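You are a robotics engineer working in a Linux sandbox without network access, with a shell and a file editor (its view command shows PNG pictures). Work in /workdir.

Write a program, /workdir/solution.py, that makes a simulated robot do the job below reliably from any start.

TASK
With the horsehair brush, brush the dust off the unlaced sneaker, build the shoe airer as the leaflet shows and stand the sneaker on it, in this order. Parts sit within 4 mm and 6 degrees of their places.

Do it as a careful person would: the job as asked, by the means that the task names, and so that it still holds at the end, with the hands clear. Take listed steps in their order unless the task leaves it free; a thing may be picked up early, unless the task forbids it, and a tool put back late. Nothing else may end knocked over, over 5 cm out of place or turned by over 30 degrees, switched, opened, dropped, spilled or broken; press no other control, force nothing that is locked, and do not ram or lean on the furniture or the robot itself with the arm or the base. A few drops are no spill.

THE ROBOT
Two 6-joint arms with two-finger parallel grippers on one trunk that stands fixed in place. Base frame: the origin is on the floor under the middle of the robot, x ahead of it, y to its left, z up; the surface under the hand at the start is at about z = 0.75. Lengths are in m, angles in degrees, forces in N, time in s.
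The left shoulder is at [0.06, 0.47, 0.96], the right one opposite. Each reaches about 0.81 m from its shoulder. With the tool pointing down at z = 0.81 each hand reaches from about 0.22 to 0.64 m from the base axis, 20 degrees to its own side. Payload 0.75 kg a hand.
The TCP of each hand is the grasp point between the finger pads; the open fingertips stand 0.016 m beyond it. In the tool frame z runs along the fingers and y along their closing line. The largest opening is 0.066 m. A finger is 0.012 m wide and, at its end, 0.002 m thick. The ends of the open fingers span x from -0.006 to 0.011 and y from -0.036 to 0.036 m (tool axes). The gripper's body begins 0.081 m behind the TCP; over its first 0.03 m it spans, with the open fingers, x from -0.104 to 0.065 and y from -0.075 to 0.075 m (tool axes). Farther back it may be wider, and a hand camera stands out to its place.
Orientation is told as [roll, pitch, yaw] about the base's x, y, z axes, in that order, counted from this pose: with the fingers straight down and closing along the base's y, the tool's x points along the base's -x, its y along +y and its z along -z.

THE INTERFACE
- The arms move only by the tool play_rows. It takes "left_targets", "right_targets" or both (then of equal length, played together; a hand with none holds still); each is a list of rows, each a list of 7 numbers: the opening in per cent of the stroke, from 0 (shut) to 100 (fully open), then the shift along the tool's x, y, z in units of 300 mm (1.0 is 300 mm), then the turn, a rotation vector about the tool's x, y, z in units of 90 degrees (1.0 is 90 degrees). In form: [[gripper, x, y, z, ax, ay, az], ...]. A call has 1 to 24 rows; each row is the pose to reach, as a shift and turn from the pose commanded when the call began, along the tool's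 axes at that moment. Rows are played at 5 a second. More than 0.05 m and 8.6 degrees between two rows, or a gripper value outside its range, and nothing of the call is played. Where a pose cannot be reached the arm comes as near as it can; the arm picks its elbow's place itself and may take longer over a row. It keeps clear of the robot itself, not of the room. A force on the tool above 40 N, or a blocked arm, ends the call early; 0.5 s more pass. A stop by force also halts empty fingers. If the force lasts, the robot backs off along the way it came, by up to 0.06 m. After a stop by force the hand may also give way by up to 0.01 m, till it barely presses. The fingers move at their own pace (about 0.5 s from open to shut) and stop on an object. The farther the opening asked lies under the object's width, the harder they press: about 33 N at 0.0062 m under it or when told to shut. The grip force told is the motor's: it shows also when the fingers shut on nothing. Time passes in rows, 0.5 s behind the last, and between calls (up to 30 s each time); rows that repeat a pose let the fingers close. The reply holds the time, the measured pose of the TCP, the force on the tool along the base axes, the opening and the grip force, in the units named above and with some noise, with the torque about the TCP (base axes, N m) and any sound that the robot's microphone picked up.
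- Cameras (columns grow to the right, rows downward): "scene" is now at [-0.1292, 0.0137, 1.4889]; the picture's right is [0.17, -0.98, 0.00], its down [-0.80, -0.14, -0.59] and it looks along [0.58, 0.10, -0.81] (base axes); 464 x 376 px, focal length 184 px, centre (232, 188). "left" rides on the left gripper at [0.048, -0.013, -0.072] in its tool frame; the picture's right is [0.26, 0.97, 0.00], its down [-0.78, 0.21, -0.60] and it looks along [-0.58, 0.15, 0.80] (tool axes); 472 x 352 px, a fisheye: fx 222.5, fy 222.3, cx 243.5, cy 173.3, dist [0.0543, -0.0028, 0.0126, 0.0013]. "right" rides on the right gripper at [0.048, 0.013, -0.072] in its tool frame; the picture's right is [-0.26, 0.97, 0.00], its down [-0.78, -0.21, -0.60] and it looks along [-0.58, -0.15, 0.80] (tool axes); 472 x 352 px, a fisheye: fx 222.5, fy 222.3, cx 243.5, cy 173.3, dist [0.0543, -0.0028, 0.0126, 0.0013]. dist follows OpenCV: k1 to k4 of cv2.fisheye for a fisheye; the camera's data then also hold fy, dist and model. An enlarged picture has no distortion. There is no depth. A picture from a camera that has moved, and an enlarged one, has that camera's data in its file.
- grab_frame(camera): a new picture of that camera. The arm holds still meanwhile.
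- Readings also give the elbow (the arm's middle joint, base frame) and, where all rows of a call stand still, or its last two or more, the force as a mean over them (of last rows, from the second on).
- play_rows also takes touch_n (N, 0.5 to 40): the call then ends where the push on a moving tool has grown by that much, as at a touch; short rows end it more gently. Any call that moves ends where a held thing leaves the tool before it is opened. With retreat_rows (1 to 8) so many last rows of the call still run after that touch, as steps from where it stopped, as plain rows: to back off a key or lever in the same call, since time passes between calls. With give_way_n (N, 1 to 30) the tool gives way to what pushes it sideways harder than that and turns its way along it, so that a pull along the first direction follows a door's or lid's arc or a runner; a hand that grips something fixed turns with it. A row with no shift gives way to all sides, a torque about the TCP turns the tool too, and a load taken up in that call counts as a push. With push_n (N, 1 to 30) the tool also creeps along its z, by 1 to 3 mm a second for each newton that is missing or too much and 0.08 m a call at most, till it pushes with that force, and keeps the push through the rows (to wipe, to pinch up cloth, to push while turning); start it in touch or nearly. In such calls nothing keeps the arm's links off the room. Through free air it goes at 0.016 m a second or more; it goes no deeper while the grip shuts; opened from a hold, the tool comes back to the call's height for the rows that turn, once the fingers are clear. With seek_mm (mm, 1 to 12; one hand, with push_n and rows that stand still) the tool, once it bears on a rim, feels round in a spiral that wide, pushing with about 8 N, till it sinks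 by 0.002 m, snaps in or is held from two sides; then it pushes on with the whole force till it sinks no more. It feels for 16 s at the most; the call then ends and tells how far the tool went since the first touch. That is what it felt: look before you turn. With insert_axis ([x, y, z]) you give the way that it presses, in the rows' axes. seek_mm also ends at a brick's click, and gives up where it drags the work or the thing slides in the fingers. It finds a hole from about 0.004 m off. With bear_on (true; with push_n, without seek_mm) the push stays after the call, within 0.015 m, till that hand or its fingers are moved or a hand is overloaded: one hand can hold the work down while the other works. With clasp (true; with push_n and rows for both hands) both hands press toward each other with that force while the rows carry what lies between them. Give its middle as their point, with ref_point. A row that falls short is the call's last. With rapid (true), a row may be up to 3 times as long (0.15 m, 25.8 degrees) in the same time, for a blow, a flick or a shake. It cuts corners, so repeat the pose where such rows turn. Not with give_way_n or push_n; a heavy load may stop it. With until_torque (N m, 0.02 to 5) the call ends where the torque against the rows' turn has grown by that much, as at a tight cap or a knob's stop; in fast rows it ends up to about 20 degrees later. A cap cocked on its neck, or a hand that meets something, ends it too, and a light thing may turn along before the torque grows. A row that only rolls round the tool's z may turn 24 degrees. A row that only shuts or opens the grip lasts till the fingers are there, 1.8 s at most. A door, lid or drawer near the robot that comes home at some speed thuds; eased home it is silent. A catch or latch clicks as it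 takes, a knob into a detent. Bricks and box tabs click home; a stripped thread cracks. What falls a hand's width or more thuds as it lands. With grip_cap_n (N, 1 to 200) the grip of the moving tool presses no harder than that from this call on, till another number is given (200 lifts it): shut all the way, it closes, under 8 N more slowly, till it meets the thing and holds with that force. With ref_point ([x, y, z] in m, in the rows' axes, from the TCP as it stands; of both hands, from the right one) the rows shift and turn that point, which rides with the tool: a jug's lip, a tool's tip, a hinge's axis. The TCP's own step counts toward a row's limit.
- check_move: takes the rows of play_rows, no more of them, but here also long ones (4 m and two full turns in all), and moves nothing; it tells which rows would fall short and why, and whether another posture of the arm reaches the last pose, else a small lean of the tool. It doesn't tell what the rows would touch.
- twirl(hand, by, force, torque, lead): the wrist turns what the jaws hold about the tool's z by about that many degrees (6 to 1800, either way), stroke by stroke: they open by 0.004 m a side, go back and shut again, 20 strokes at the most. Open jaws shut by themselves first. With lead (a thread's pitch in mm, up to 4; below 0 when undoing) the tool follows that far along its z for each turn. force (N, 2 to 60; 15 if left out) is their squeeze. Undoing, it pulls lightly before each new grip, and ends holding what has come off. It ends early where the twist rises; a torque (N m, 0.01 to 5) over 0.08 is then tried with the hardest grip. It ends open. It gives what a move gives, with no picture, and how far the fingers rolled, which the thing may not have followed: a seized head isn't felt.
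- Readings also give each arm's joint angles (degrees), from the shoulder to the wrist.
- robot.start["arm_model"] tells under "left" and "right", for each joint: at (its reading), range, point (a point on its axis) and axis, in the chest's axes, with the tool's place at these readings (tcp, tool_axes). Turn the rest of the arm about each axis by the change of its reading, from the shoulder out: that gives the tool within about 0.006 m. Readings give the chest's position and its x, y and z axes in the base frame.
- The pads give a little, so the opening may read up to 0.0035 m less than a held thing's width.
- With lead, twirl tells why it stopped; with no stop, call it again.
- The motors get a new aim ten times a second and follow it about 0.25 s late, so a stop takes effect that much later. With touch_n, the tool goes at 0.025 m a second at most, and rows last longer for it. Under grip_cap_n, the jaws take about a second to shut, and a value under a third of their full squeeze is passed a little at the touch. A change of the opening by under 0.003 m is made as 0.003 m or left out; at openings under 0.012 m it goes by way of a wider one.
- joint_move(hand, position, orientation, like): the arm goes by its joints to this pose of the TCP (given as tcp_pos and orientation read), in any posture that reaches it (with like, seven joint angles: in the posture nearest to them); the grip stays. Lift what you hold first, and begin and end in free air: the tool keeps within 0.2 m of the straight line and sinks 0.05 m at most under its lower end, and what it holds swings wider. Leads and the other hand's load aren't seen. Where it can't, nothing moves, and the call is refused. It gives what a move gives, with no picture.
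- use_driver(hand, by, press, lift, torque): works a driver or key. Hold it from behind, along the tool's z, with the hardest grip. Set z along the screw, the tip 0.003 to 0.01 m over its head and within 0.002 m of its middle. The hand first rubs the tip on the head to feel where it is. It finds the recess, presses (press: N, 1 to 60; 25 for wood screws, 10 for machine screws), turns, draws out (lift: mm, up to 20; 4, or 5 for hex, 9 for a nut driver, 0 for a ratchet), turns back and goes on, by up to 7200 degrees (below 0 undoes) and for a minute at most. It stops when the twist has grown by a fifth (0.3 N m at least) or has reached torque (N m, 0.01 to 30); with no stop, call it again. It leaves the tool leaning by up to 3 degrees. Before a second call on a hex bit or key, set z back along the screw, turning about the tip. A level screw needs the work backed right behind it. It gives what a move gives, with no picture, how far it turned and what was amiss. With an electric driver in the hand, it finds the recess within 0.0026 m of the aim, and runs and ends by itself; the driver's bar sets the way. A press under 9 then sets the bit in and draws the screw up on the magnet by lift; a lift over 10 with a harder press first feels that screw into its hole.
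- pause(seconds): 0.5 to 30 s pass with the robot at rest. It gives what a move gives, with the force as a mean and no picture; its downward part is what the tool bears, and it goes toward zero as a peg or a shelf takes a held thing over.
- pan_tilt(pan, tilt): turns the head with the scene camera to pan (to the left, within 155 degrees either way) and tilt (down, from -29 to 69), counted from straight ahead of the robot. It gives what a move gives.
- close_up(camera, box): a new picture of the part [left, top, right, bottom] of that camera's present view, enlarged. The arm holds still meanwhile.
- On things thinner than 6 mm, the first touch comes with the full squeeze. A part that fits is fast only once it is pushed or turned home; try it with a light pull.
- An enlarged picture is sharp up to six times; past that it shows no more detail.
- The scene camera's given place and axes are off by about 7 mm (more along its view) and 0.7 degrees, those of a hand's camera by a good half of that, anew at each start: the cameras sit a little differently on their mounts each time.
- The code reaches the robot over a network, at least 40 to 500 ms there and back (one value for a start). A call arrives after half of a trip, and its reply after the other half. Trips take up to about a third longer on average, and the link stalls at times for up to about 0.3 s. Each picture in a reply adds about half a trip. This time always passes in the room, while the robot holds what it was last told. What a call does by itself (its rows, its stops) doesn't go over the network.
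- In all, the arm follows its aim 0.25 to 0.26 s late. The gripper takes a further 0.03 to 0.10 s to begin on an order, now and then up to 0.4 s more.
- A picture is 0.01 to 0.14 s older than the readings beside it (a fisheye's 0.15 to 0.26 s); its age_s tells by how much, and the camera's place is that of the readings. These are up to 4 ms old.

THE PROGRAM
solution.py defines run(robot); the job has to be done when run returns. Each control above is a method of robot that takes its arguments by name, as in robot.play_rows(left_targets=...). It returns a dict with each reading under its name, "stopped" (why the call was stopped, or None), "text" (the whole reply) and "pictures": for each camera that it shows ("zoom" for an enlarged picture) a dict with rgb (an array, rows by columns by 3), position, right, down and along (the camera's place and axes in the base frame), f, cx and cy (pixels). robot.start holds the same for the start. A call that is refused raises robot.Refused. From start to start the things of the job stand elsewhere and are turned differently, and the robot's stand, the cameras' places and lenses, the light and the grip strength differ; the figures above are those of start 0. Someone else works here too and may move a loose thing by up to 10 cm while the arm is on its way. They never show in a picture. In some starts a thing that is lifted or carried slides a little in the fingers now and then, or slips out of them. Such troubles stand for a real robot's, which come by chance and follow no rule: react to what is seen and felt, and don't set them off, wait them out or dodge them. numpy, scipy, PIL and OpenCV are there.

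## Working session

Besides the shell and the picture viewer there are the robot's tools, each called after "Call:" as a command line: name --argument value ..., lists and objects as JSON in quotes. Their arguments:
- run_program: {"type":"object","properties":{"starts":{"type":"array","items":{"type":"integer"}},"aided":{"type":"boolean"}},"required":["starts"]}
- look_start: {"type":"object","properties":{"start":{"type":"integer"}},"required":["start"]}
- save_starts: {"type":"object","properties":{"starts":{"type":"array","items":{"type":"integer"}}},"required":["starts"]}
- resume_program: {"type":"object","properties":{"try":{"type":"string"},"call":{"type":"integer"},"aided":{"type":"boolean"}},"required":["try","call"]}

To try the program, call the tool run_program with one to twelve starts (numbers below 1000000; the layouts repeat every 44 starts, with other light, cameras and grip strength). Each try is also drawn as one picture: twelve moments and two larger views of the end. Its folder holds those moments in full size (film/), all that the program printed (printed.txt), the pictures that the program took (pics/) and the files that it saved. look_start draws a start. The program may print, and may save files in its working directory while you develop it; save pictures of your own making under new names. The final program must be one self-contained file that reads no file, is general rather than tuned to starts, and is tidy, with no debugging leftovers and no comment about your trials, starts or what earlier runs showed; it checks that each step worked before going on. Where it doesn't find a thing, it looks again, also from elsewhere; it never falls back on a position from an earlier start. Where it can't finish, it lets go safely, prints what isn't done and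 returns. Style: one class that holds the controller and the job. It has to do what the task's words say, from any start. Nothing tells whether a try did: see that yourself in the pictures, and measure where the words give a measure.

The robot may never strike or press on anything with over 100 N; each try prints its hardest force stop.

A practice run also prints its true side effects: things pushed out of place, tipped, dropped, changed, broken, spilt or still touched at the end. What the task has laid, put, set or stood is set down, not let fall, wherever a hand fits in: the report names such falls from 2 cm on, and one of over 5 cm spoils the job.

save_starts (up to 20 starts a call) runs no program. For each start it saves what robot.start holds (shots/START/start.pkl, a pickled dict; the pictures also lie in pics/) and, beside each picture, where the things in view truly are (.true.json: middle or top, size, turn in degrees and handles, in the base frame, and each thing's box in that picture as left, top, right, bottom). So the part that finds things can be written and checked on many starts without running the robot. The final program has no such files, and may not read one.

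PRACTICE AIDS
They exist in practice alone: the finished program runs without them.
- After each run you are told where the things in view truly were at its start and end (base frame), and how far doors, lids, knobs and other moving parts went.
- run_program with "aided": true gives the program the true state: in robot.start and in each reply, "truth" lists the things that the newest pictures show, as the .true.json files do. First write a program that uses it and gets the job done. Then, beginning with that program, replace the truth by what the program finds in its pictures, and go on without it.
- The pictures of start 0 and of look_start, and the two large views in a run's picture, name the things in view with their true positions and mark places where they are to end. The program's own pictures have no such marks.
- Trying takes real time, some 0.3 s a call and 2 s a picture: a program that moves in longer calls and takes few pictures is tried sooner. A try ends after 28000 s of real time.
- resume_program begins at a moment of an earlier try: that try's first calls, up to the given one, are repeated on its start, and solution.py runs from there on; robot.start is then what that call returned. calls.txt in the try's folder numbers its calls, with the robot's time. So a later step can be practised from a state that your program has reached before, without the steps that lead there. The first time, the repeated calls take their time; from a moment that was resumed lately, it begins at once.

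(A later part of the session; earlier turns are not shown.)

```bash
cd /workdir; cat src/i_handle*; cat src/k_job* src/z_run*
```

```text
    # ------------------------------------------------------------ places

    def slot(self, k):
        return [make_place(shift((2 * k - 1) * SLOT_X, 0, SLOT_FLOOR), self.foot, SLIDE_IN)]

    def notch(self, k):
        """Where a bar lies in a pair of notches, either way round."""
        ends = [apply(inverse(world(self.foot)) @ world(side), np.r_[0, NOTCHES[k]] * MM)
                for side in self.sides]
        yaw = math.atan2(*(ends[1] - ends[0])[1::-1]) / DEG
        middle = shift(0, (ends[0][1] + ends[1][1]) / 2, SLOT_FLOOR + NOTCHES[k][1] * MM)
        return [make_place(middle @ spin(z=yaw + flip), self.foot, DROP_IN) for flip in (0, 180)]

    def perch(self):
        """Where the sneaker stands: toe up the slope of the slats, heel at the heel stop."""
        return [make_place(shift(0, -33.6 * MM, 72.9 * MM) @ spin(y=-7.85, z=-90), self.foot, BACK_IN)]

    def brush_places(self):
        """Where the brush was, and near enough to that for a hand that hardly reaches."""
        home = world(self.brush.home)
        return self.vacant(self.brush, [
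            make_place(shift(x, y) @ home, None, [step @ lean for step in LAY_DOWN],
                       cost + math.hypot(x, y) / 0.01)
            for x, y in ((0, 0), (-0.012, 0), (-0.025, 0), (-0.015, -0.02), (-0.015, 0.02))
            for cost, lean in BRUSH_LEANS[:5]])

    def shelves(self, thing):
        """Where a thing may wait for another hand or another grasp."""
        if thing is self.sneaker:
            return self.vacant(thing, [
                make_place(shift(x, y, -BOARD_THICKNESS) @ spin(z=yaw), self.board, cost=5 * (x - y + 0.05))
                for x in (0.19, 0.22) for y in (0.14, 0.18, 0.22) for yaw in (-105, -90, -75, 75, 90, 105)])
        if thing is self.brush:
            return [make_place(shift(0, y, SLOT_FLOOR) @ spin(z=yaw), self.foot)
                    for y in (-0.06, 0, 0.06) for yaw in (-110, -90, -70, 70, 90, 110)]
        if thing in self.sides:
            return []
        flat = [make_place(shift(-0.02, -0.175) @ spin(z=yaw), self.board) for yaw in (0, 180)]
        return self.vacant(thing, flat + [place for k in range(1, 6) for place in self.notch(k)],
                           [self.board] + self.sides)

    def vacant(self, thing, places, supports=()):
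        """The places at which a thing is clear of all others, and of the brush's own place."""
        others = [other for other in self.known if other is not thing and other not in supports]
        if self.brush.home and thing is not self.brush:
            others.append(frame(None, self.brush.home, self.brush.shape))
        return [place for place in places if all(
            distance(frame(None, place, part.shape), other, 9 * MM) > 8 * MM
            for part in thing.parts[:2] for other in others)]

    # ------------------------------------------------------------ planning

    def strain(self, arm, thing, tool, at=None):
        """The cost of having a hand open round a thing; infinite if it can't be there. If the
        thing's pose is given, the hand has to keep clear of it, too."""
        above = shift(z=0.045) @ tool
        joints = joints_for(arm, tool) if within_reach(arm, tool) and within_reach(arm, above) else None
        if joints is None or leeway(arm, joints) < 6 * DEG or joints_for(arm, above) is None:
            return math.inf
        before = arm.held, thing.parent, thing.at
        arm.held, thing.parent, thing.at = None, None, shift(z=-1) if at is None else at
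        room = self.clearance(arm, joints, thing.gape, [self.table, self.board] + thing.parts, 15 * MM)
        arm.held, thing.parent, thing.at = before
        if room < 2 * MM:
            return math.inf
        return 30 * MM / room - 2 + max(0, stretch(arm, tool) - 0.57) / 0.015 + abs(joints[5]) / 2

    def holds(self, thing, start, arms, grasps):
        """The ways to get hold of a thing at a pose, or where it is if none is given. Each comes
        with the least that it can cost, the cheapest first."""
        for arm in arms:
            if start is None and arm.held is thing:
                return [(0, arm, Record(at=inverse(arm.hold.at @ thing.at), leans=[]))]
        free = [arm for arm in arms if arm.held is None or arm.held is thing]
        return sorted(((grasp.cost + 2 * self.shunned.count(grasp), arm, grasp)
                       for arm in free for grasp in grasps or thing.grasps), key=lambda way: way[0])

    def plan(self, thing, places, arms, grasps=None, start=None):
        """The cheapest way for one hand to take a thing to one of some places, or just to take it."""
        best = Record(cost=math.inf)
        holds, start = self.holds(thing, start, arms, grasps), world(thing) if start is None else start
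        goals = [(place, world(place) @ place.entry[-1])
                 for place in sorted(places, key=COST) if place.cost < math.inf]
        for least, arm, grasp in holds:
            near = [(place, goal) for place, goal in goals if within_reach(arm, goal @ grasp.at)]
            if places and not (near and least + near[0][0].cost < best.cost - 0.5):
                continue
            cost, lean = math.inf if grasp.leans else 0, None
            for more, tilt in grasp.leans:
                if least + more < min(cost, best.cost - 0.5):
                    total = least + more + self.strain(arm, thing, start @ tilt @ grasp.at, start @ tilt)
                    cost, lean = (total, tilt) if total < cost else (cost, lean)
            for place, goal in near or [(None, None)]:
                total = cost
                if place and cost + place.cost < best.cost - 0.5:
                    total += place.cost + self.strain(arm, thing, goal @ grasp.at)
                    total += norm(turn_of(goal @ inverse(start))) / 3
                elif place:
                    break
                if total < best.cost:
                    best = Record(cost=total, arm=arm, grasp=grasp, lean=lean, place=place)
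        return best

    # ------------------------------------------------------------ handling

    def watch(self, arm, thing):
        """Measure a thing that a hand is about to take."""
        view = self.view_of(thing, 40 * MM) if thing is self.sneaker else self.hand_view(arm)
        if not self.measure([view], [thing], [(thing, spread([2, 2, 0.3], [0.2, 0.2, 1.5]))], arm, least=0.68):
            raise RuntimeError('the %s is not where it was' % thing.name)

    def watch_load(self, arm, place=None):
        """Measure how a thing sits in the fingers, and where the hand and the airer are.
        Returns the last picture."""
        thing = arm.held
        self.check_load(arm)
        views = [] if thing is self.sneaker else [self.hand_view(arm)]
        if place or not views:
            views.append(self.view_of(thing, 30 * MM if place else 5 * MM))
        things, loose = [thing], [(arm.hold, thing.play)]
        if place and place.parent is self.foot:
            things.append(self.foot)
            loose.append((self.foot, spread([1, 1, 0], [0, 0, 0.4])))
        hold = arm.hold.at
        tests = [(0, 1, 0.75)] + [(swing, 4, 0.75) for swing in (0, 20, -20, 40, -40)] + [(0, 1, 0.55)]
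        for swing, scale, least in tests:
            arm.hold.at = spin(y=swing) @ hold
            if self.measure(views, things, [(node, scale * doubt) for node, doubt in loose], arm,
                            24 * scale, least):
                return views[-1]
        raise RuntimeError('the %s has shifted in the fingers' % thing.name)

    def check_load(self, arm):
        if not fits_between(arm.held, arm.width):
            raise RuntimeError('the %s is not in the fingers' % arm.held.name)

    def tool_for(self, arm, at):
        """The tool's pose that brings a hand's load to a pose."""
        return at @ inverse(arm.hold.at @ arm.held.at)

    def pick(self, thing, way):
        arm, self.grasp = way.arm, way.grasp

        def above(height):
            return shift(z=height) @ world(thing) @ way.lean @ way.grasp.at

        arm.opening = thing.gape
        self.travel(arm, drawn_in(arm, above(thing.depth + 0.03)))
        self.watch(arm, thing)
        self.go(arm, above(thing.depth + 0.008), pace=10 * MM)
        self.watch(arm, thing)
        self.go(arm, above(thing.depth + 0.002), above(0), pace=6 * MM)
        if norm(gap(arm.tool.at, above(0))[:3]) > 3 * MM:
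            self.go(arm, above(0))
        if norm(gap(arm.tool.at, above(0))[:3]) > 6 * MM:
            raise RuntimeError('the fingers met something beside the %s' % thing.name)
        # The fingers centre the thing between them; what is off along their faces stays.
        arm.hold.at = moved(np.eye(4), gap(np.eye(4), inverse(arm.tool.at) @ above(0)) * (1, 0, 1, 0, 1, 0))
        self.grip(arm, 0, 2)
        if not fits_between(thing, arm.width):
            self.grip(arm, thing.gape)
            raise RuntimeError('the fingers did not close on the %s' % thing.name)
        arm.origin = make_place(thing.at, thing.parent, [step @ way.lean for step in DROP_IN])
        arm.held, thing.parent, thing.at = thing, arm.hold, inverse(way.grasp.at)
        thing.home = thing.home or arm.origin
        self.lift(arm, 0.03)
        self.check_load(arm)

    def put(self, arm, place):
        """Lower the load into a place, and let go once it is down."""
        thing = arm.held

        def way_in(aside=0):
            return [self.tool_for(arm, world(place) @ shift(aside, aside) @ step) for step in place.entry]

        self.travel(arm, drawn_in(arm, shift(z=0.025) @ way_in()[0]))
        for aside in np.array([0, 0, 1, -1, 0, 1.8, -1.8]) * MM:
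            self.watch_load(arm, place)
            self.go(arm, way_in(aside)[0])
            self.watch_load(arm, place)
            self.go(arm, *way_in(aside)[1:], pace=3.5 * MM)
            self.watch_load(arm, place)
            if misplaced(thing, world(place) @ place.entry[-1])[2] < 1.8 * thing.slack:
                return self.release(arm, place)
            self.lift(arm, 0.03)
        raise RuntimeError('the %s does not go into its place' % thing.name)

    def release(self, arm, place):
        thing, arm.held = arm.held, None
        thing.parent, thing.at = place.parent, place.at
        self.grip(arm, thing.gape)
        self.lift(arm, thing.depth + 0.02, 10 * MM)
        self.park(arm)
        self.refresh(thing)

    def carry(self, thing, way):
        if way.cost == math.inf:
            raise RuntimeError('no hand can take the %s where it is to go' % thing.name)
        if way.arm.held is not thing:
            self.pick(thing, way)
        if way.place:
            self.put(way.arm, way.place)

    def relay(self, thing, places, arms, grasps=None):
        """The cheapest way to a shelf from which one of the given hands can take a thing on."""
        shelves = self.shelves(thing)
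        for shelf in shelves:
            shelf.cost += 4 + self.plan(thing, places, arms, grasps, world(shelf)).cost
        return self.plan(thing, shelves, self.arms) if shelves else Record(cost=math.inf)

    def bring(self, thing, places, arms, grasps=None):
        """Take a thing to one of some places, or with none given just take it; by way of a shelf
        if one grasp can hardly do that."""
        if all(arm.held is not thing for arm in self.arms):
            self.refresh(thing)
        way = self.plan(thing, places, arms, grasps)
        relay = self.relay(thing, places, arms, grasps) if way.cost > 10 else way
        if relay.cost < way.cost:
            self.carry(thing, relay)
            way = self.plan(thing, places, arms, grasps)
        self.carry(thing, way)
        return way

    # ------------------------------------------------------------ the job

    def prepare(self):
        """Get the hands out of the way, find the things and calibrate cameras and arms."""
        for arm in self.arms[::-1]:
            self.calibrate_camera(arm)
            self.lift(arm, max(PARKED[arm.name][2, 3] - arm.tool.at[2, 3], 0), 25 * MM)
            self.park(arm)
        self.survey()
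        for group, centre, extent in ((self.slats, (0.01, -0.26, 0), (0.1, 0.13)),
                                      ([self.heel_stop], (0.01, -0.32, 0), (0.1, 0.1)),
                                      ([self.brush], (0.2, -0.1, 0), (0.1, 0.12)),
                                      ([self.sneaker], (0.25, 0.15, 0), (0.12, 0.16))):
            self.find(group, apply(world(self.board), centre), extent)
        for arm in self.arms:
            self.calibrate_arm(arm)

    def brush_sneaker(self):
        """The left hand holds the sneaker by one wall while the right one brushes the other side."""
        left, right = self.arms
        while self.dusty:
            if not right.held:
                self.bring(self.brush, [], [right], BRUSHING_GRASPS)
                self.rest_brush()
            sides = {patch.side for patch in self.dusty}
            grasps = [grasp for side in sides for grasp in PINCHES[-side]]
            if left.held:
                self.carry(self.sneaker, self.relay(self.sneaker, [], [left], grasps))
            grasp = self.bring(self.sneaker, [], [left], grasps).grasp
            self.watch_load(left)
            for patch in [patch for patch in self.dusty if grasp in PINCHES[-patch.side]]:
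                self.clean(patch)
        if left.held:
            self.carry(self.sneaker, self.relay(self.sneaker, self.perch(), [left]))
        if np.median([patch.gain for patch in self.patches]) < 0.008:
            raise RuntimeError('the sneaker looks as dusty as before')

    def return_brush(self):
        if self.arms[1].held or norm(gap(world(self.brush), world(self.brush.home))[:3]) > 0.04:
            places = self.brush_places()
            if not places:
                raise RuntimeError('the place of the brush is taken')
            self.bring(self.brush, places, self.arms)
        offset = gap(world(self.brush), world(self.brush.home))
        if norm(offset[:3]) > 0.04 or norm(offset[3:]) > 25 * DEG:
            raise RuntimeError('the brush is not back in its place')

    def install(self, group, places):
        """Bring the nearest of some like things to a place, till one sits there."""
        for share in (0.7, 0.7, 0.7, 0.85, 1):
            if any(thing in self.known and sits(thing, places, share) for thing in group):
                return
            if share < 1:
                goal = world(places[0])[:3, 3]
                self.bring(min(group, key=lambda thing: norm(world(thing)[:3, 3] - goal)), places, self.arms)
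        raise RuntimeError('the %s does not sit in its place' % group[0].name)

    def build_airer(self):
        """As the leaflet shows: the sides, the heel stop at their low end, and the five slats."""
        self.refresh(self.foot)
        for k in (1, 0):
            self.install([self.sides[k]], self.slot(k))
        self.install([self.heel_stop], self.notch(0))
        loose = list(self.slats)
        for k in range(1, 6):
            self.install(loose, self.notch(k))
            loose = [slat for slat in loose if not sits(slat, self.notch(k))]
        for bar in self.slats + [self.heel_stop]:
            self.refresh(bar)
            if not any(sits(bar, self.notch(k)) for k in range(6)):
                raise RuntimeError('the %s has left its notches' % bar.name)

    def stand_sneaker(self):
        self.install([self.sneaker], self.perch())

    def let_go(self, arm):
        """Set down what a hand holds, if need be without seeing it, and park the hand."""
        if arm.held and arm.width < 2.5 * MM:
            attach(arm.held, None)
            self.known.remove(arm.held)
            arm.held = None
        if arm.held:
            thing = arm.held
            way = self.plan(thing, [arm.origin] + self.shelves(thing), [arm])
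            place = way.place if way.cost < math.inf else arm.origin
            with contextlib.suppress(RuntimeError):
                self.put(arm, place)
            if arm.held:
                steps = [drawn_in(arm, self.tool_for(arm, world(place) @ step)) for step in place.entry]
                self.travel(arm, drawn_in(arm, shift(z=0.025) @ steps[0]))
                self.go(arm, *steps, pace=4 * MM)
                self.release(arm, place)
        self.park(arm)

    def recover(self):
        """After a mishap: empty and park both hands, and look at everything anew."""
        self.shunned.append(self.grasp)
        for arm in self.arms:
            self.let_go(arm)
        for thing in [thing for thing in self.known if thing is not self.board]:
            with contextlib.suppress(RuntimeError):
                self.refresh(thing)

    def insist(self, step):
        """Do a step, which goes on from wherever it has got to. Returns the trouble, if it lasts."""
        for attempt in range(12):
            try:
                if attempt:
                    self.recover()
                return step()
            except (RuntimeError, self.robot.Refused) as error:
                trouble = str(error)
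        return trouble

    def work(self):
        steps = {'finding the things': self.prepare, 'brushing the sneaker': self.brush_sneaker,
                 'putting the brush back': self.return_brush, 'building the airer': self.build_airer,
                 'standing the sneaker on the airer': self.stand_sneaker}
        for k, step in enumerate(steps.values()):
            trouble = self.insist(step)
            if trouble:
                for arm in self.arms:
                    with contextlib.suppress(RuntimeError, self.robot.Refused):
                        self.let_go(arm)
                print('Stopped, as %s. Not done: %s.' % (trouble, ', '.join(list(steps)[k:])))
                return
        print('The sneaker is brushed and stands on the airer.')


def run(robot):
    ShoeCare(robot).work()
```

```bash
cd /workdir; cat wrap.py; cat x3.py; cat mk.sh; cat ld.py; cat mocks.sh
```

```text
# ======== dev wrapper
import pickle, traceback, time as _time
np.set_printoptions(precision=2,suppress=True,linewidth=200)
def mmdeg(g): return np.r_[g[:3]/MM,g[3:]/DEG].round(1)
def P(a): return '(%.0f %.0f %.1f y%.1f)'%(*(a[:3,3]/MM),yaw_of(a))
class Spy:
    def __init__(s,robot): s._r=robot; s.start=robot.start; s.Refused=robot.Refused; s.log=[('start',{},robot.start)]; s.n=0
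    def __getattr__(s,name):
        def f(**kw):
            r=getattr(s._r,name)(**kw); s.log.append((name,kw,r)); s.n+=1
            if r.get('clock',0)>globals().get('MAX_CLOCK',1e9): raise KeyboardInterrupt
            if r.get('stopped'): log('STOP',r['stopped'][:150])
            return r
        return f
LOG=[]; SPY=[None]; HV=[]
def log(*a): LOG.append('#%d '%SPY[0].n+' '.join(str(x) for x in a))
def truth(r):
    T={}
    for x in r.get('truth') or []: T.setdefault(x['name'],[]).append(x)
    return T
def draw(view,things,wanted=None,s=2,gamma=.7):
    im=(255*(view.rgb[:,:,::-1]/255.)**gamma).astype(np.uint8); im=cv2.resize(im,None,fx=s,fy=s,interpolation=cv2.INTER_CUBIC)
    e=visible_edges(view,things,wanted or things)
    if len(e.points):
      for p,c in zip(project(view,e.points)[0],e.contrast):
        x,y=np.round((p+.5)*s-.5).astype(int); im[y:y+2,x:x+2]=(0,0,255) if norm(c)>.2 else (255,255,0)
    return im
_fit=fit; LAST=[None]
def fit(views,things,wanted,free,tries=1):
    r=_fit(views,things,wanted,free,tries); LAST[0]=(r,wanted); return r
TN={'side':'notched airer side','slat':'airer slat','heel stop':'heel stop','brush':'horsehair brush','sneaker':'unlaced sneaker','foot':'airer foot','board':'airer parts board'}
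class Dev(ShoeCare):
    tfoot=None
    def err(s,thing):
        """estimate minus truth, relative to the foot (mm), from the newest picture"""
        for n,kw,r in s.robot.log[:-3:-1] if hasattr(s.robot,'log') else []:
            T=truth(r)
            if 'airer foot' in T: s.tfoot=T['airer foot'][0]
            if T.get(TN[thing.name]) and s.tfoot:
                c=apply(world(thing),(thing.corners.min(0)+thing.corners.max(0))/2)-world(s.foot)[:3,3]+(0,0,BOARD_TOP)
                f=np.r_[s.tfoot['centre'][:2],0]; t=min(T[TN[thing.name]],key=lambda t:norm(np.array(t['centre'])-f-c)); tc=np.array(t['centre'])-f
                return 'TRUE(%.0f %.0f %.0f y%.0f t%.0f) err(%.1f %.1f %.1f)'%(*tc/MM,t['yaw'],t['tilt'],*(c-tc)/MM)
        return ''
    def measure(self,views,things,loose,arm=None,*a,**kw):
        t0=_time.process_time(); before=[n.at.copy() for n,_ in loose]; tb=arm.tool.at.copy() if arm else None; thing=things[0]
        ok=super().measure(views,things,loose,arm,*a,**kw); n=self.robot.n; r,wanted=LAST[0]
        cnt=['%d/%d'%(r.met[own].sum(),r.count[own].sum()) for own in ([p in t.parts for p in wanted] for t in things)]
        log(' m',thing.name,'OK' if ok else 'BAD',*cnt,'s%.2f'%r.support,P(world(thing)),self.err(thing),'tool%s'%mmdeg(gap(tb,arm.tool.at)) if arm else '',*['%s%s'%(getattr(x,'name',''),mmdeg(gap(b,x.at))) for b,(x,_) in zip(before,loose)][:2],'%.1fs'%(_time.process_time()-t0))
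        ims=[draw(v,self.in_sight(),wanted) for v in views]; h=max(i.shape[0] for i in ims)
        cv2.imwrite('m%04d_%d.jpg'%(n,getattr(self,'_k',0)),np.hstack([np.pad(i,((0,h-i.shape[0]),(0,0),(0,0))) for i in ims]),[1,85]); self._k=getattr(self,'_k',0)+1
        return ok
    def find(s,group,*a):
        log('FIND',group[0].name); super().find(group,*a); log('FOUND',*[P(world(t))+s.err(t) for t in group])
    def pick(s,thing,way):
        log('PICK',thing.name,way.arm.name,'cost %.1f'%way.cost,'grasp',mmdeg(gap(DOWN,way.grasp.at)).round(),'lean %.0f'%(turn_of(way.lean)[0]/DEG),'t=%.0f'%s.clock()); super().pick(thing,way); log(' picked w=%.1f'%(way.arm.width/MM))
    def put(s,arm,place):
        log('PUT',arm.held.name,arm.name,P(inverse(world(s.foot))@world(place))); s._place=place; super().put(arm,place)
    def watch_load(s,arm,place=None):
        v=s._v=super().watch_load(arm,place)
        if place: log('  off place',rel(world(place),world(arm.held)),'F',s.force(arm))
        return v
    def release(s,arm,place):
        thing=arm.held; super().release(arm,place); log('RELEASED',thing.name,'off',rel(world(place),world(thing)),'misplaced',(misplaced(thing,world(place))/MM).round(1),s.err(thing),'t=%.0f'%s.clock())
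    def last(s,key):
        return next((r[key] for n,kw,r in s.robot.log[::-1] if key in r),0)
    def clock(s): return s.last('clock')
    def force(s,arm): return np.round(s.last(arm.name+'_force')).astype(int)
    def clean(s,patch):
        s._h=[]; super().clean(patch); d=np.diff(s._h,axis=0).reshape(len(s._h)-1,-1)
        log('CLEAN',s.patches.index(patch),'gain %.3f'%patch.gain,(np.nanmedian(d,1)*1000).round(),np.isfinite(d).sum(1),'holds',*[mmdeg(gap(np.eye(4),a.hold.at)).round() for a in s.arms],'t=%.0f'%s.clock())
    def hues(s,p):
        h=super().hues(p); s._h.append(h); v=s._v
        HV.append(dict(kind='hue',n=s.robot.n,patch=s.patches.index(p),rgb=v.rgb.astype(np.uint8),f=v.f,centre=v.centre,at=inverse(world(s.sneaker))@world(v.camera),world=world(s.sneaker),hold=s.arms[0].hold.at,tool=s.arms[0].tool.at,g=s.sneaker.at))
        return h
    def rub(s,p,b,d):
        R=s.arms[1]; e=dict(kind='rub',n=s.robot.n,patch=s.patches.index(p),brush=b,depth=d,hold=R.hold.at.copy(),g=s.brush.at,world=world(s.sneaker),errors=R.errors.copy()); HV.append(e); super().rub(p,b,d); e['hold2']=R.hold.at.copy(); e['n2']=s.robot.n
    def station(s,p):
        t0=_time.process_time(); w=super().station(p); log('STATION',s.patches.index(p),'cost %.1f'%w.cost,P(w.at),'%.0fs'%(_time.process_time()-t0)); return w
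    def recover(s):
        log('RECOVER')
        try: super().recover()
        except Exception as e: log('TROUBLE in recover',repr(e),where(e)); raise
    def insist(s,step):
        def logged():
            try: return step()
            except Exception as e:
                log('TROUBLE',repr(e),where(e),'t=%.0f'%s.clock()); s.troubles=getattr(s,'troubles',0)+1; checkpoint(s,'t%d'%s.troubles)
                if s.troubles>=globals().get('MAX_TROUBLES',99): raise KeyboardInterrupt
                raise
        checkpoint(s,step.__name__); return super().insist(logged)
def where(e): return '<'.join(f.name for f in traceback.extract_tb(e.__traceback__)[:0:-1])
def checkpoint(s,name):
    pickle.dump({k:v for k,v in s.__dict__.items() if k not in('robot','_v')},open('cp_%s.pkl'%name,'wb')); log('CHECKPOINT',name)
def renew(s):
    """give a checkpoint's things the present shapes and kinds"""
    for ts,shapes,kind in (([s.board],[BOARD,CLEATS],FIXTURE_KIND),([s.foot],[FOOT],FIXTURE_KIND),(s.sides,[SIDE],SIDE_KIND),([s.heel_stop],[HEEL_STOP],HEEL_STOP_KIND),(s.slats,[SLAT],SLAT_KIND),([s.brush],BRUSH,BRUSH_KIND),([s.sneaker],SNEAKER,SNEAKER_KIND)):
        for t in ts:
            t.__dict__.update(kind)
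            for p,sh in zip(t.parts,shapes): p.shape=sh
    for p,sh in zip(s.room,(TABLE,PLATFORM,KEEP_OUT)): p.shape=sh
    for a in s.arms:
        for p,sh in zip(a.body+[a.pod],FINGERS+KNUCKLES+[PALM,FOREARM,CAMERA_POD]): p.shape=sh
    s.shunned=[]
def shot(name,*views):
    ims=[(255*(v.rgb[:,:,::-1]/255.)**.8).astype(np.uint8) for v in views]; h=max(i.shape[0] for i in ims)
    cv2.imwrite('s_%s.png'%name,np.hstack([np.pad(i,((0,h-i.shape[0]),(0,0),(0,0))) for i in ims]))
def look(s,arm,aim,d,dist,half=.12,off=(-12,0)):
    d=unit(np.array(d,float)); best=None
    for roll in range(0,360,20):
        x=unit(np.cross(d,(0,0,1.))); C=pose(aim-d*dist,np.array([x,np.cross(d,x),d]).T)@spin(z=roll)@spin(*off)
        t=C@inverse(arm.camera.at); q=joints_for(arm,t)
        if q is None or t[2,2]>-.1: continue
        if (best is None or -t[2,2]>best[0]) and s.clearance(arm,q,arm.width)>.022: best=(-t[2,2],t)
    if not best: log('no look'); return []
    s.travel(arm,best[1]); v=s.hand_view(arm); h=np.array([472,352])*half; c=np.clip(project(v,aim)[0],h,np.array([472,352])-h)
    return [v,make_view(s.robot.close_up(camera=arm.name,box=np.r_[c-h,c+h].tolist())['pictures']['zoom'],arm.camera)]
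def tru(s,name):
    for n,kw,r in s.robot.log[::-1]:
        t=truth(r).get(name)
        if t: return [{k:x[k] for k in ('centre','yaw','tilt','foot_top_z') if k in x} for x in t]
def rel(a,b): return mmdeg(gap(np.eye(4),inverse(a)@b))
def run(robot):
    spy=SPY[0]=Spy(robot)
    if 'RESUME' in globals(): s=Dev.__new__(Dev); s.__dict__.update(pickle.load(open(RESUME,'rb'))); s.robot=spy; renew(s)
    else: s=Dev(spy)
    try: experiment(s,truth(robot.start))
    except KeyboardInterrupt: print('too many troubles')
    except Exception: print(traceback.format_exc()); log(traceback.format_exc())
    finally:
        checkpoint(s,'end'); pickle.dump(HV,open('hv.pkl','wb')); pickle.dump(spy.log,open('log.pkl','wb')); open('dev.txt','w').write('\n'.join(LOG)+'\n')
MAX_TROUBLES=5; MAX_CLOCK=2900
def experiment(s,T):
    for step in (s.prepare,s.brush_sneaker,s.return_brush,s.build_airer,s.stand_sneaker):
        t=s.insist(step)
        if t: print(t); return
    print('done',s.clock())
#!/bin/bash
# mk.sh [exp]  -> solution.py ; with an experiment file the dev wrapper is appended
cd /workdir
if [ -n "$1" ]; then cat src/[a-y]_*.py wrap.py $1 > solution.py; else cat src/[a-z]_*.py > solution.py; fi
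python3 -m py_compile solution.py && wc -l solution.py
from off import *
def load(run,name='end'):
    s=Dev.__new__(Dev); s.__dict__.update(pickle.load(open(f'/workdir/runs/{run}/cp_{name}.pkl','rb'))); r=R0(); SPY[0]=r; s.robot=r; r.log=[]; renew(s); return s
def who(s,arm,joints,width=None,spared=()):
    set_body(arm,joints,width or arm.width); load=arm.held.parts if arm.held else []; mv=arm.body+[arm.pod]+load
    nm=lambda p: getattr(p,'name',None) or getattr(p.parent,'name',None) or [k for k,v in globals().items() if v is p.shape or (isinstance(v,list) and any(x is p.shape for x in v))] or str((p.shape.bounds/MM).round().tolist())
    r=sorted([(round(distance(p,o,.03)/MM,1),str(nm(p)),str(nm(o))) for o in s.in_sight() if o not in mv for p in mv if not (o in spared and p in arm.fingers+load)])[:3]
    set_body(arm,arm.joints,arm.width); return r
def failed(k):
    from mock import Mock
    s=Mock.__new__(Mock); s.__dict__.update(pickle.load(open(f'/workdir/tmp/fail{k}.pkl','rb'))); return s
def why(s,arm,thing,at,grasps=None,n=6):
    out=[]
    for g in sorted(grasps or thing.grasps,key=lambda g:g.cost):
        t=at@g.at; q=joints_for(arm,t); lab=mmdeg(gap(DOWN,g.at)).round().tolist()
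        if q is None or joints_for(arm,shift(z=.045)@t) is None: out.append((-100-abs(stretch(arm,t)-.4)/MM,lab,'reach %.0f'%(stretch(arm,t)/MM))); continue
        b=thing.parent,thing.at,arm.held; thing.parent,thing.at,arm.held=None,at,None; w=who(s,arm,q,thing.gape,[s.table,s.board]+thing.parts); thing.parent,thing.at,arm.held=b
        out.append((float(w[0][0]),lab,w[0][1:]))
    for o in sorted(out,key=lambda o:-o[0])[:n]: print(arm.name,o)
#!/bin/bash
# mocks.sh steps layouts... (two processes)
cd /workdir; st=$1; shift; a=(); b=(); i=0
for k in "$@"; do if ((i++%2)); then b+=($k); else a+=($k); fi; done
timeout 560 ./py mock.py $st ${a[@]} > tmp/m0.txt 2>&1 &
sleep 1; timeout 560 ./py mock.py $st ${b[@]} > tmp/m1.txt 2>&1; wait; cat tmp/m0.txt tmp/m1.txt | sort -n | cut -c1-${W:-520}
```

```bash
cd /workdir; cat mock.py; cat tmp/mv.py; cat tmp/bs.py; cat tmp/hq.py; cat tmp/st.py; cat replay.py; cat tmp/rpm.sh
```

```text
# kinematic mock of the whole job: ./py mock.py layouts...
from off import *
import random
class Mock(ShoeCare):
    t=0; pics=0
    def drive(s,arm,path):
        s.t+=len(path)*.2+.8*(1+len(path)//24); arm.joints=path[-1]; set_body(arm,arm.joints,arm.width)
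    def grip(s,arm,o,rows=3): s.t+=1.4; arm.opening=o; arm.width=o if o else s._w
    def settle(s,arm): s.t+=1
    def hand_view(s,arm): s.pics+=1; s.t+=.4
    def view_of(s,*a): s.pics+=1; s.t+=.4; return 1
    def measure(s,*a,**k): s.t+=.4; return True
    def hues(s,p): s.watch_load(s.arms[0]); p.n=getattr(p,'n',0)+1; return np.full(9,.03*(p.n>1))
    def pick(s,thing,way):
        s._w=sum(thing.widths)/2 if thing is not s.sneaker else .008; way.arm.width=thing.gape; g=way.grasp.at
        s.out.append('%s:%s%.0f'%(thing.name[:5],way.arm.name[0].upper(),way.cost)+('/lean%.0f'%(turn_of(way.lean)[0]/DEG) if abs(way.lean[1,2])>.01 else '')); super().pick(thing,way)
    def put(s,arm,place):
        s.out.append('>%.0f,%.0f'%tuple((inverse(world(s.board))@world(place))[:2,3]/MM)); super().put(arm,place)
    def clean(s,p):
        super().clean(p); L=s.arms[0]
        if p.axes[2,2]>.35 and s.slip<22: s.slip+=4; L.hold.at=L.hold.at@L.held.at@shift(-.066,0,.075)@spin(y=4)@shift(.066,0,-.075)@inverse(L.held.at)
        if sum(q.side==p.side for q in s.dusty)==0: s.slip=0
def trial(k,steps,seed=None):
    s=world_of(k); s.__class__=Mock; s.out=[]; s.slip=0; t0=time.process_time()
    if seed is not None:
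        r=np.random.default_rng(seed)
        for a in s.arms: a.errors[:6]=r.normal(size=6)*ERRORS[:6]; a.errors[-3:]=r.normal(size=3)*5*MM; put_arm(s,a,PARKED[a.name])
    have=[t for t in s.slats+[s.heel_stop] if t in s.known]
    for t,y in zip(s.slats+[s.heel_stop],(-.17,-.213,-.256,-.299,-.342,-.385)):
        if t not in s.known:
            for y in (-.385,-.342,-.299,-.256,-.213,-.17):
                t.at=world(s.board)@shift(0,y)
                if all(distance(t,o,.02)>.01 for o in have): break
            s.known.append(t); have.append(t)
    for st in steps:
        t1=s.t
        try:
            if st=='quick_brush': s.dusty=[p for i,p in enumerate(s.patches) if i in (8,20)]; [setattr(p,'gain',1) for p in s.patches]; s.brush_sneaker()
            else: getattr(s,st)()
            s.out.append('[%.0fs]'%(s.t-t1))
        except RuntimeError as e:
            s.out.append('FAIL %s: %s'%(st,e)); s.out.append(' < '.join(f.name for f in traceback.extract_tb(e.__traceback__)[:0:-1])); pickle.dump({k:v for k,v in s.__dict__.items() if k!='robot'},open('/workdir/tmp/fail%d.pkl'%k,'wb')); break
    print(k,' '.join(s.out),'cpu %.0f pics %d'%(time.process_time()-t0,s.pics),flush=True); return s
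if __name__=='__main__':
    steps=[{'b':'brush_sneaker','q':'quick_brush','r':'return_brush','a':'build_airer','s':'stand_sneaker'}[c] for c in sys.argv[1]]
    for k in sys.argv[2:]: trial(int(k),steps,int(k))
from ld import *
def mv(r,name='brush'):
    return [h for h in pickle.load(open(f'/workdir/runs/{r}/mv.pkl','rb')) if h['name']==name]
def views_of(h): return [make_view(v,frame(v['cam'])) for v in h['views']]
def things_of(h,shapes,at=None):
    t=make_thing('b',*shapes); t.at=h['at'].copy() if at is None else at
    return t,[frame(a,None,sh) for a,sh in h['others']]+t.parts
def tile(ims,cols):
    h=max(i.shape[0] for i in ims); w=max(i.shape[1] for i in ims); ims=[np.pad(i,((0,h-i.shape[0]),(0,w-i.shape[1]),(0,0))) for i in ims]
    ims+=[np.zeros_like(ims[0])]*(-len(ims)%cols)
    return np.vstack([np.hstack(ims[i:i+cols]) for i in range(0,len(ims),cols)])
from mv import *
def brush_shapes(L=53.2,W=19.5,z0=23.5,z1=41.6,c=2.6,k=3.5,cb=2.0,bl=51.5,bw=17.5,bz=0,fl=0):
    def ring(z,i): 
        l,w=L-i,W-i; kk=max(k-i*.6,1)
        return [(-l,kk-w,w-kk,z),(kk-l,-w,w,z),(l-kk,-w,w,z),(l,kk-w,w-kk,z)]
    R=[ring(z0,cb),ring(z0+cb,0),ring(z1-c,0),ring(z1,c)]
    blocks=sum((loft(a,b) for a,b in zip(R,R[1:])),[])
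    return [make_shape(blocks,(190,123,52),3*MM,swell=.01),make_shape([wedge(((-bl,bl),(-bw,bw),bz),((fl-bl,bl-fl),(fl-bw,bw-fl),z0))],(48,30,18),3*MM,swell=.02)]
D=[]
for r,ns in ((133,(36,39,41,46,254,460,485,491,496)),(179,None),(187,(38,40,47,50,56,72,82,88,94,101,196,202,218,252,372)),(193,(39,41,48,51,70,73,75,92,100,103,124,131))):
    H=mv(f'028_start{r}')
    for h in (H if ns else H[:4]+H[-2:]):
        if not ns or h['n'] in ns: h['r']=r; h['V']=views_of(h); D.append(h)
def score(shapes,wide=False,show=False,keep=False):
    out=[]; ims=[]
    for h in D:
        t,th=things_of(h,shapes)
        if wide: fit(h['V'],th,t.parts,[(t,spread(3,[7,4,3]))],96)
        r=fit(h['V'],th,t.parts,[(t,spread(1,1))],1)
        if keep: h['at']=t.at
        out.append((r.met.sum()/max(r.count.sum(),20),r.support,r.met[0]/max(r.count[0],1),r.met[1]/max(r.count[1],1)))
        if show: ims.append(draw(h['V'][0],th,t.parts,s=1))
    if show: cv2.imwrite('tmp/a.png',tile(ims[show[0]:show[1]],4))
    return np.array(out)
if __name__=='__main__':
    t0=time.time(); a=score(BRUSH); b=score(BRUSH,True); c=score(brush_shapes(),True,(15,31),True); print(time.time()-t0)
    for h,x,y,z in zip(D,a,b,c): print(h['r'],h['n'],h['held'],x[:2],y[:2],z)
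    print(a.mean(0),b.mean(0),c.mean(0))
    pickle.dump([h['at'] for h in D],open('tmp/bs_at.pkl','wb'))
from unwrap import *
ps=make_patches()
def hues(e,patch):
    view=V(e)
    colours = np.log(cv2.GaussianBlur(view.rgb, (0, 0), 1.5) + 1)
    hues, square = colours[..., 2] - colours[..., 0], np.ones((7, 7))
    steep = cv2.morphologyEx(np.dstack([hues, colours[..., 1] / 4]), cv2.MORPH_GRADIENT, square)
    hues[(steep.max(2) > 0.07) | (view.rgb.mean(2) < 70)] = np.nan
    return sample(hues, project(view, patch.spots)[0])
for run in sys.argv[1:]:
    HV=pickle.load(open(f'/workdir/runs/{run}/hv.pkl','rb')); print(run)
    for i,e in enumerate(HV):
        if e['kind']=='rub' and 'hold2' in e and i+1<len(HV) and HV[i+1]['kind']=='hue':
            a,b=HV[i-1],HV[i+1]; row=[]
            for k,p in enumerate(ps):
                if unit(a['at'][:3,3]-p.spots[4,4])@p.axes[:,2]>.72:
                    c=hues(b,p)-hues(a,p); c=c[np.isfinite(c)]
                    row.append('%d:%s(%d)'%(k,'%.0f'%(np.median(c)*1000) if len(c)>5 else '-',len(c)))
            print(e['patch'],int(e['depth']*1000),' '.join(row))
# feasibility of stations: layouts x sides x brush grasps
from ld import *
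import itertools
for k in eval(sys.argv[1]):
  for side in eval(sys.argv[2]):
    for tilt in eval(sys.argv[3]):
        s=world_of(k); L,R=s.arms; K=s.sneaker; t0=time.process_time()
        g=grasps_along(shift(z=18*MM),[38],[tilt],[])[0]; hold(R,s.brush,g.at); put_arm(s,R,drawn_in(R,world(s.board)@shift(-.02,-.31,.17)@DOWN))
        pg=min(PINCHES[-side],key=COST); hold(L,K,pg.at); put_arm(s,L,drawn_in(L,s.tool_for(L,world(s.board)@shift(.15,.2,.09)@spin(z=90*side))))
        out=[]
        for p in [p for p in s.patches if p.side==side]:
            try:
                w=s.station(p); L.joints=w.joints; set_body(L,L.joints,L.width); z=true_forward(R,w.postures[0])[0]
                cl=min(who(s,R,q,R.width,K.parts)[0][0] for q in w.postures); out.append('%.1f(c%.0f y%.0f t%.0f z%.0f e%.0f)'%(w.cost,cl,yaw_of(w.at),math.acos(min(1,w.at[2,2]))/DEG,apply(w.at,K.corners)[:,2].min()/MM-756,math.asin(-z[2,2])/DEG))
            except RuntimeError: out.append('FAIL')
        print(k,'side',side,'tilt',tilt,' '.join(out),'%.0fs'%(time.process_time()-t0),flush=True)
# replay.py run exp [snippet]: feed a run's logged replies to the present code
import sys,pickle,glob,os
run_,exp=sys.argv[1:3]
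src=''.join(open(f).read() for f in sorted(glob.glob(os.environ.get('SRC','/workdir/src')+'/[a-y]_*.py')))+open('/workdir/wrap.py').read()+open('/workdir/'+exp).read()
open('/workdir/tmp/replayed.py','w').write(src); exec(compile(src,'/workdir/tmp/replayed.py','exec'))
LG=pickle.load(open(f'/workdir/runs/{run_}/log.pkl','rb'))
class End(Exception): pass
class Fake:
    Refused=KeyError
    def __init__(s): s.start=LG[0][2]; s.i=0
    def __getattr__(s,name):
        def f(**kw):
            s.i+=1
            if s.i>=len(LG) or s.i>STOP or LG[s.i][0]!=name: raise End('log ends/diverges at %d: %s'%(s.i,name))
            return LG[s.i][2]
        return f
STOP=int(os.environ.get('STOP',1e9))
RP='/workdir/tmp/rp'+run_[-3:]; os.makedirs(RP,exist_ok=True); os.chdir(RP); [os.remove(f) for f in glob.glob('*')]
if os.environ.get('PRE'): exec(os.environ['PRE'])
spy=SPY[0]=Spy(Fake()); s=Dev(spy)
try: experiment(s,truth(LG[0][2]))
except (End,KeyboardInterrupt) as e: print(e)
except Exception: print(traceback.format_exc()[-900:])
print('\n'.join(LOG[-int(os.environ.get('N',30)):]))
if len(sys.argv)>3: exec(sys.argv[3])
#!/bin/bash
cd /workdir; SRC=/workdir/tmp/src_${2:-029} N=1 PRE="$(cat tmp/pre_m.py)" ./py replay.py $1 tmp/src_${2:-029}/x3.py "pickle.dump(HV2,open('/workdir/runs/$1/mv.pkl','wb')); print(len(HV2))" 2>&1 | tail -2 | cut -c1-200
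```

```bash
cd /workdir; ls runs/029_start229 | head -30; grep -E "CLEAN|STATION|PICK|RELEASED|TROUBLE" runs/029_start229/dev.txt | cut -c1-220
```

```text
calls.txt
cp_brush_sneaker.pkl
cp_end.pkl
cp_prepare.pkl
cp_return_brush.pkl
cp_t1.pkl
dev.txt
film
film.png
hv.pkl
log.pkl
m0017_0.jpg
m0023_1.jpg
m0025_2.jpg
m0027_3.jpg
m0030_4.jpg
m0032_5.jpg
m0034_6.jpg
m0036_7.jpg
m0039_8.jpg
m0041_9.jpg
m0046_10.jpg
m0046_11.jpg
m0047_12.jpg
m0050_13.jpg
m0052_14.jpg
m0058_15.jpg
m0058_16.jpg
m0058_17.jpg
m0060_18.jpg
#36 PICK brush right cost 2.1 grasp [-40.   0.  37.   9.  -0. 180.] lean 8 t=76
#47 PICK sneaker left cost 33.9 grasp [-78.  36.  78.   8.   1.   8.] lean -21 t=97
#66 RELEASED sneaker off [-0.7 -2.8  0.   0.   0.  -1.6] misplaced [2.2 6.5 0. ] TRUE(216 222 814 y-77 t0) err(0.8 0.1 -1.5) t=137
#66 PICK sneaker left cost 13.2 grasp [-65.  35.  79.   9.  -9.   8.] lean 0 t=137
#74 STATION 0 cost 2.4 (419 133 852.2 y62.5) 19s
#84 CLEAN 0 gain 0.029 [29.] [64] holds [-4. -0. -6. -1.  0. -1.] [-5. -1. -3. -2. -0. -0.] t=196
#84 STATION 1 cost 1.5 (419 133 822.1 y37.2) 3s
#93 CLEAN 1 gain 0.056 [56.] [63] holds [-5. -0. -6. -1.  1. -0.] [-5. -1. -3. -4. -0.  0.] t=220
#93 STATION 2 cost 1.3 (419 63 823.5 y13.3) 4s
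#102 CLEAN 2 gain 0.038 [38.] [62] holds [-6.  0. -4. -0.  1.  1.] [-5. -1. -3. -4. -0.  0.] t=246
#102 STATION 3 cost 0.9 (419 -7 822.9 y-6.5) 2s
#111 CLEAN 3 gain 0.021 [21.] [63] holds [-6.  0. -5. -1. -0.  0.] [-5. -1. -4. -4. -0.  1.] t=269
#111 STATION 4 cost 1.7 (419 -7 846.0 y-50.3) 7s
#120 CLEAN 4 gain 0.031 [31.] [64] holds [-5.  0. -5. -1.  0.  0.] [-4. -0. -6. -1. -1.  1.] t=298
#120 STATION 5 cost 0.9 (419 -7 830.0 y-49.7) 1s
#129 CLEAN 5 gain 0.040 [40.] [29] holds [-5.  0. -5. -2.  0.  0.] [-4. -0. -6. -1. -1.  1.] t=320
#129 STATION 6 cost 1.6 (419 -7 829.6 y-54.9) 4s
#138 CLEAN 6 gain 0.041 [41.] [37] holds [-5.  0. -6. -0.  0.  0.] [-4. -0. -6. -1. -1.  1.] t=346
#138 STATION 7 cost 1.6 (419 -7 830.0 y-82.2) 3s
#148 CLEAN 7 gain 0.040 [40.] [42] holds [-5.  0. -5. -2.  0. -0.] [-4. -0. -6. -0. -2.  1.] t=372
#148 STATION 8 cost 1.6 (349 -7 845.3 y-54.3) 4s
#158 CLEAN 8 gain 0.020 [20.] [38] holds [-5.  0. -6. -1.  0.  0.] [-4. -0. -7.  0. -2.  1.] t=404
#158 STATION 9 cost 1.5 (349 -7 842.9 y-64.6) 3s
#167 CLEAN 9 gain 0.023 [23.] [64] holds [-5.  0. -5. -1. -0.  0.] [-4. -0. -7.  1. -2.  0.] t=427
#167 STATION 10 cost 1.2 (419 -7 822.0 y-87.5) 1s
#188 CLEAN 10 gain 0.030 [17. 14. -0.] [62 62 62] holds [-6.  0. -7. -5.  1. -0.] [-3.  0. -8.  2. -3.  0.] t=484
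#188 STATION 11 cost 1.0 (419 63 830.0 y-115.7) 1s
#209 CLEAN 11 gain 0.030 [13. 16.  0.] [47 46 46] holds [-4.  0. -8. -1.  2. -0.] [-3.  0. -8.  2. -4. -0.] t=538
#209 STATION 12 cost 0.9 (419 -7 800.0 y-81.3) 1s
#230 CLEAN 12 gain 0.031 [17. 14. -0.] [58 58 58] holds [-5.  0. -7. -2.  2. -0.] [-3.  0. -8.  3. -5. -0.] t=598
#230 STATION 13 cost 1.3 (419 -7 819.0 y-65.0) 1s
#239 CLEAN 13 gain 0.057 [57.] [62] holds [-5.  0. -7. -1.  2.  0.] [-2.  0. -8.  3. -5. -0.] t=619
#239 STATION 14 cost 1.1 (349 -7 820.9 y-84.6) 1s
#248 CLEAN 14 gain 0.033 [33.] [64] holds [-6.  0. -7. -3.  4.  1.] [-2.  0. -8.  3. -6. -0.] t=639
#248 STATION 15 cost 0.3 (349 -7 800.0 y-104.2) 0s
#257 CLEAN 15 gain 0.051 [51.] [64] holds [-8. -0. -7. -2.  6.  1.] [-2.  0. -8.  3. -6. -0.] t=658
#267 RELEASED sneaker off [2.7 0.8 0.  0.  0.  0.8] misplaced [3.5 2.8 0. ] TRUE(220 219 814 y-74 t0) err(1.1 0.6 -1.5) t=676
#268 PICK sneaker left cost 15.3 grasp [-65. -35.  79.  -9.  -9.  -8.] lean 0 t=676
#276 STATION 16 cost 3.0 (279 133 880.4 y97.6) 19s
#286 CLEAN 16 gain 0.047 [47.] [63] holds [-3. -0. -4. -3.  2.  1.] [-2.  0. -9.  3. -6. -0.] t=737
#286 STATION 17 cost 2.6 (279 133 880.7 y96.0) 12s
#295 CLEAN 17 gain 0.054 [54.] [18] holds [-2. -0. -4. -3.  2.  2.] [-2.  0. -9.  3. -7. -0.] t=769
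#295 STATION 18 cost 3.0 (279 133 892.6 y118.0) 19s
#304 CLEAN 18 gain 0.024 [24.] [42] holds [-2. -0. -4. -4.  2.  2.] [-2.  0. -9.  3. -7. -0.] t=810
#304 STATION 19 cost 3.0 (279 133 879.7 y100.5) 16s
#314 CLEAN 19 gain 0.042 [42.] [52] holds [-2. -0. -5. -3.  2.  2.] [-2.  1. -9.  4. -7. -0.] t=850
#314 STATION 20 cost 3.1 (279 133 920.6 y96.1) 16s
#324 CLEAN 20 gain 0.033 [33.] [46] holds [-2. -1. -4. -2.  2.  2.] [-2.  1. -9.  4. -7. -0.] t=893
#324 STATION 21 cost 3.4 (279 133 919.1 y103.3) 19s
#333 CLEAN 21 gain 0.036 [36.] [64] holds [-2. -0. -4. -3.  2.  2.] [-2.  1. -9.  4. -8. -0.] t=935
#333 STATION 22 cost 3.4 (349 63 818.6 y-160.4) 20s
#343 CLEAN 22 gain 0.023 [23.] [9] holds [-3. -0. -4. -2.  5.  2.] [ -2.   1. -10.   5.  -8.  -0.] t=987
#343 STATION 23 cost 1.1 (349 63 827.9 y-160.5) 2s
#370 CLEAN 23 gain -0.003 [-1.  3.  0. -5.] [30 30 27 27] holds [-5.  0. -3. -2. 10.  2.] [ -1.   1. -10.   5.  -8.  -0.] t=1062
#370 STATION 24 cost 2.7 (349 63 812.8 y-176.1) 6s
#397 CLEAN 24 gain 0.000 [3. 4. 0. 1.] [3 2 3 4] holds [-4. -0. -4. -1. 14.  0.] [ -0.   1. -10.   5.  -9.  -0.] t=1160
#397 STATION 25 cost 1.8 (349 63 817.3 y-163.4) 1s
#424 CLEAN 25 gain 0.016 [4. 2. 5. 4.] [38 39 37 36] holds [-4.  0. -4. -0. 14. -0.] [  0.   1. -11.   5. -10.   0.] t=1244
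#424 STATION 26 cost 1.4 (349 63 818.5 y-160.7) 1s
#439 CLEAN 26 gain 0.009 [9. 0.] [62 62] holds [-5. -0. -3. -0. 14.  0.] [  0.   1. -11.   5. -10.   0.] t=1287
#439 STATION 27 cost 1.2 (349 63 800.0 y-155.1) 0s
#460 CLEAN 27 gain 0.021 [13.  4.  4.] [64 64 64] holds [-5. -0. -2. -0. 16. -0.] [ -0.   1. -11.   5. -10.   0.] t=1360
#470 RELEASED sneaker off [ 0.8  0.8  0.   0.   0.  -0.9] misplaced [1.7 2.9 0. ] TRUE(190 221 814 y-91 t0) err(0.8 0.1 -1.5) t=1386
#473 TROUBLE RuntimeError('the brush has shifted in the fingers') watch_load<watch_load<put<put<carry<bring<return_brush t=1392
#473 TROUBLE in recover RuntimeError('no free way for the right hand') travel<let_go<recover
#473 TROUBLE in recover RuntimeError('no free way for the right hand') travel<let_go<recover
#473 TROUBLE in recover RuntimeError('no free way for the right hand') travel<let_go<recover
#473 TROUBLE in recover RuntimeError('no free way for the right hand') travel<let_go<recover
#473 TROUBLE in recover RuntimeError('no free way for the right hand') travel<let_go<recover
#473 TROUBLE in recover RuntimeError('no free way for the right hand') travel<let_go<recover
#473 TROUBLE in recover RuntimeError('no free way for the right hand') travel<let_go<recover
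#473 TROUBLE in recover RuntimeError('no free way for the right hand') travel<let_go<recover
#473 TROUBLE in recover RuntimeError('no free way for the right hand') travel<let_go<recover
#473 TROUBLE in recover RuntimeError('no free way for the right hand') travel<let_go<recover
#473 TROUBLE in recover RuntimeError('no free way for the right hand') travel<let_go<recover
```

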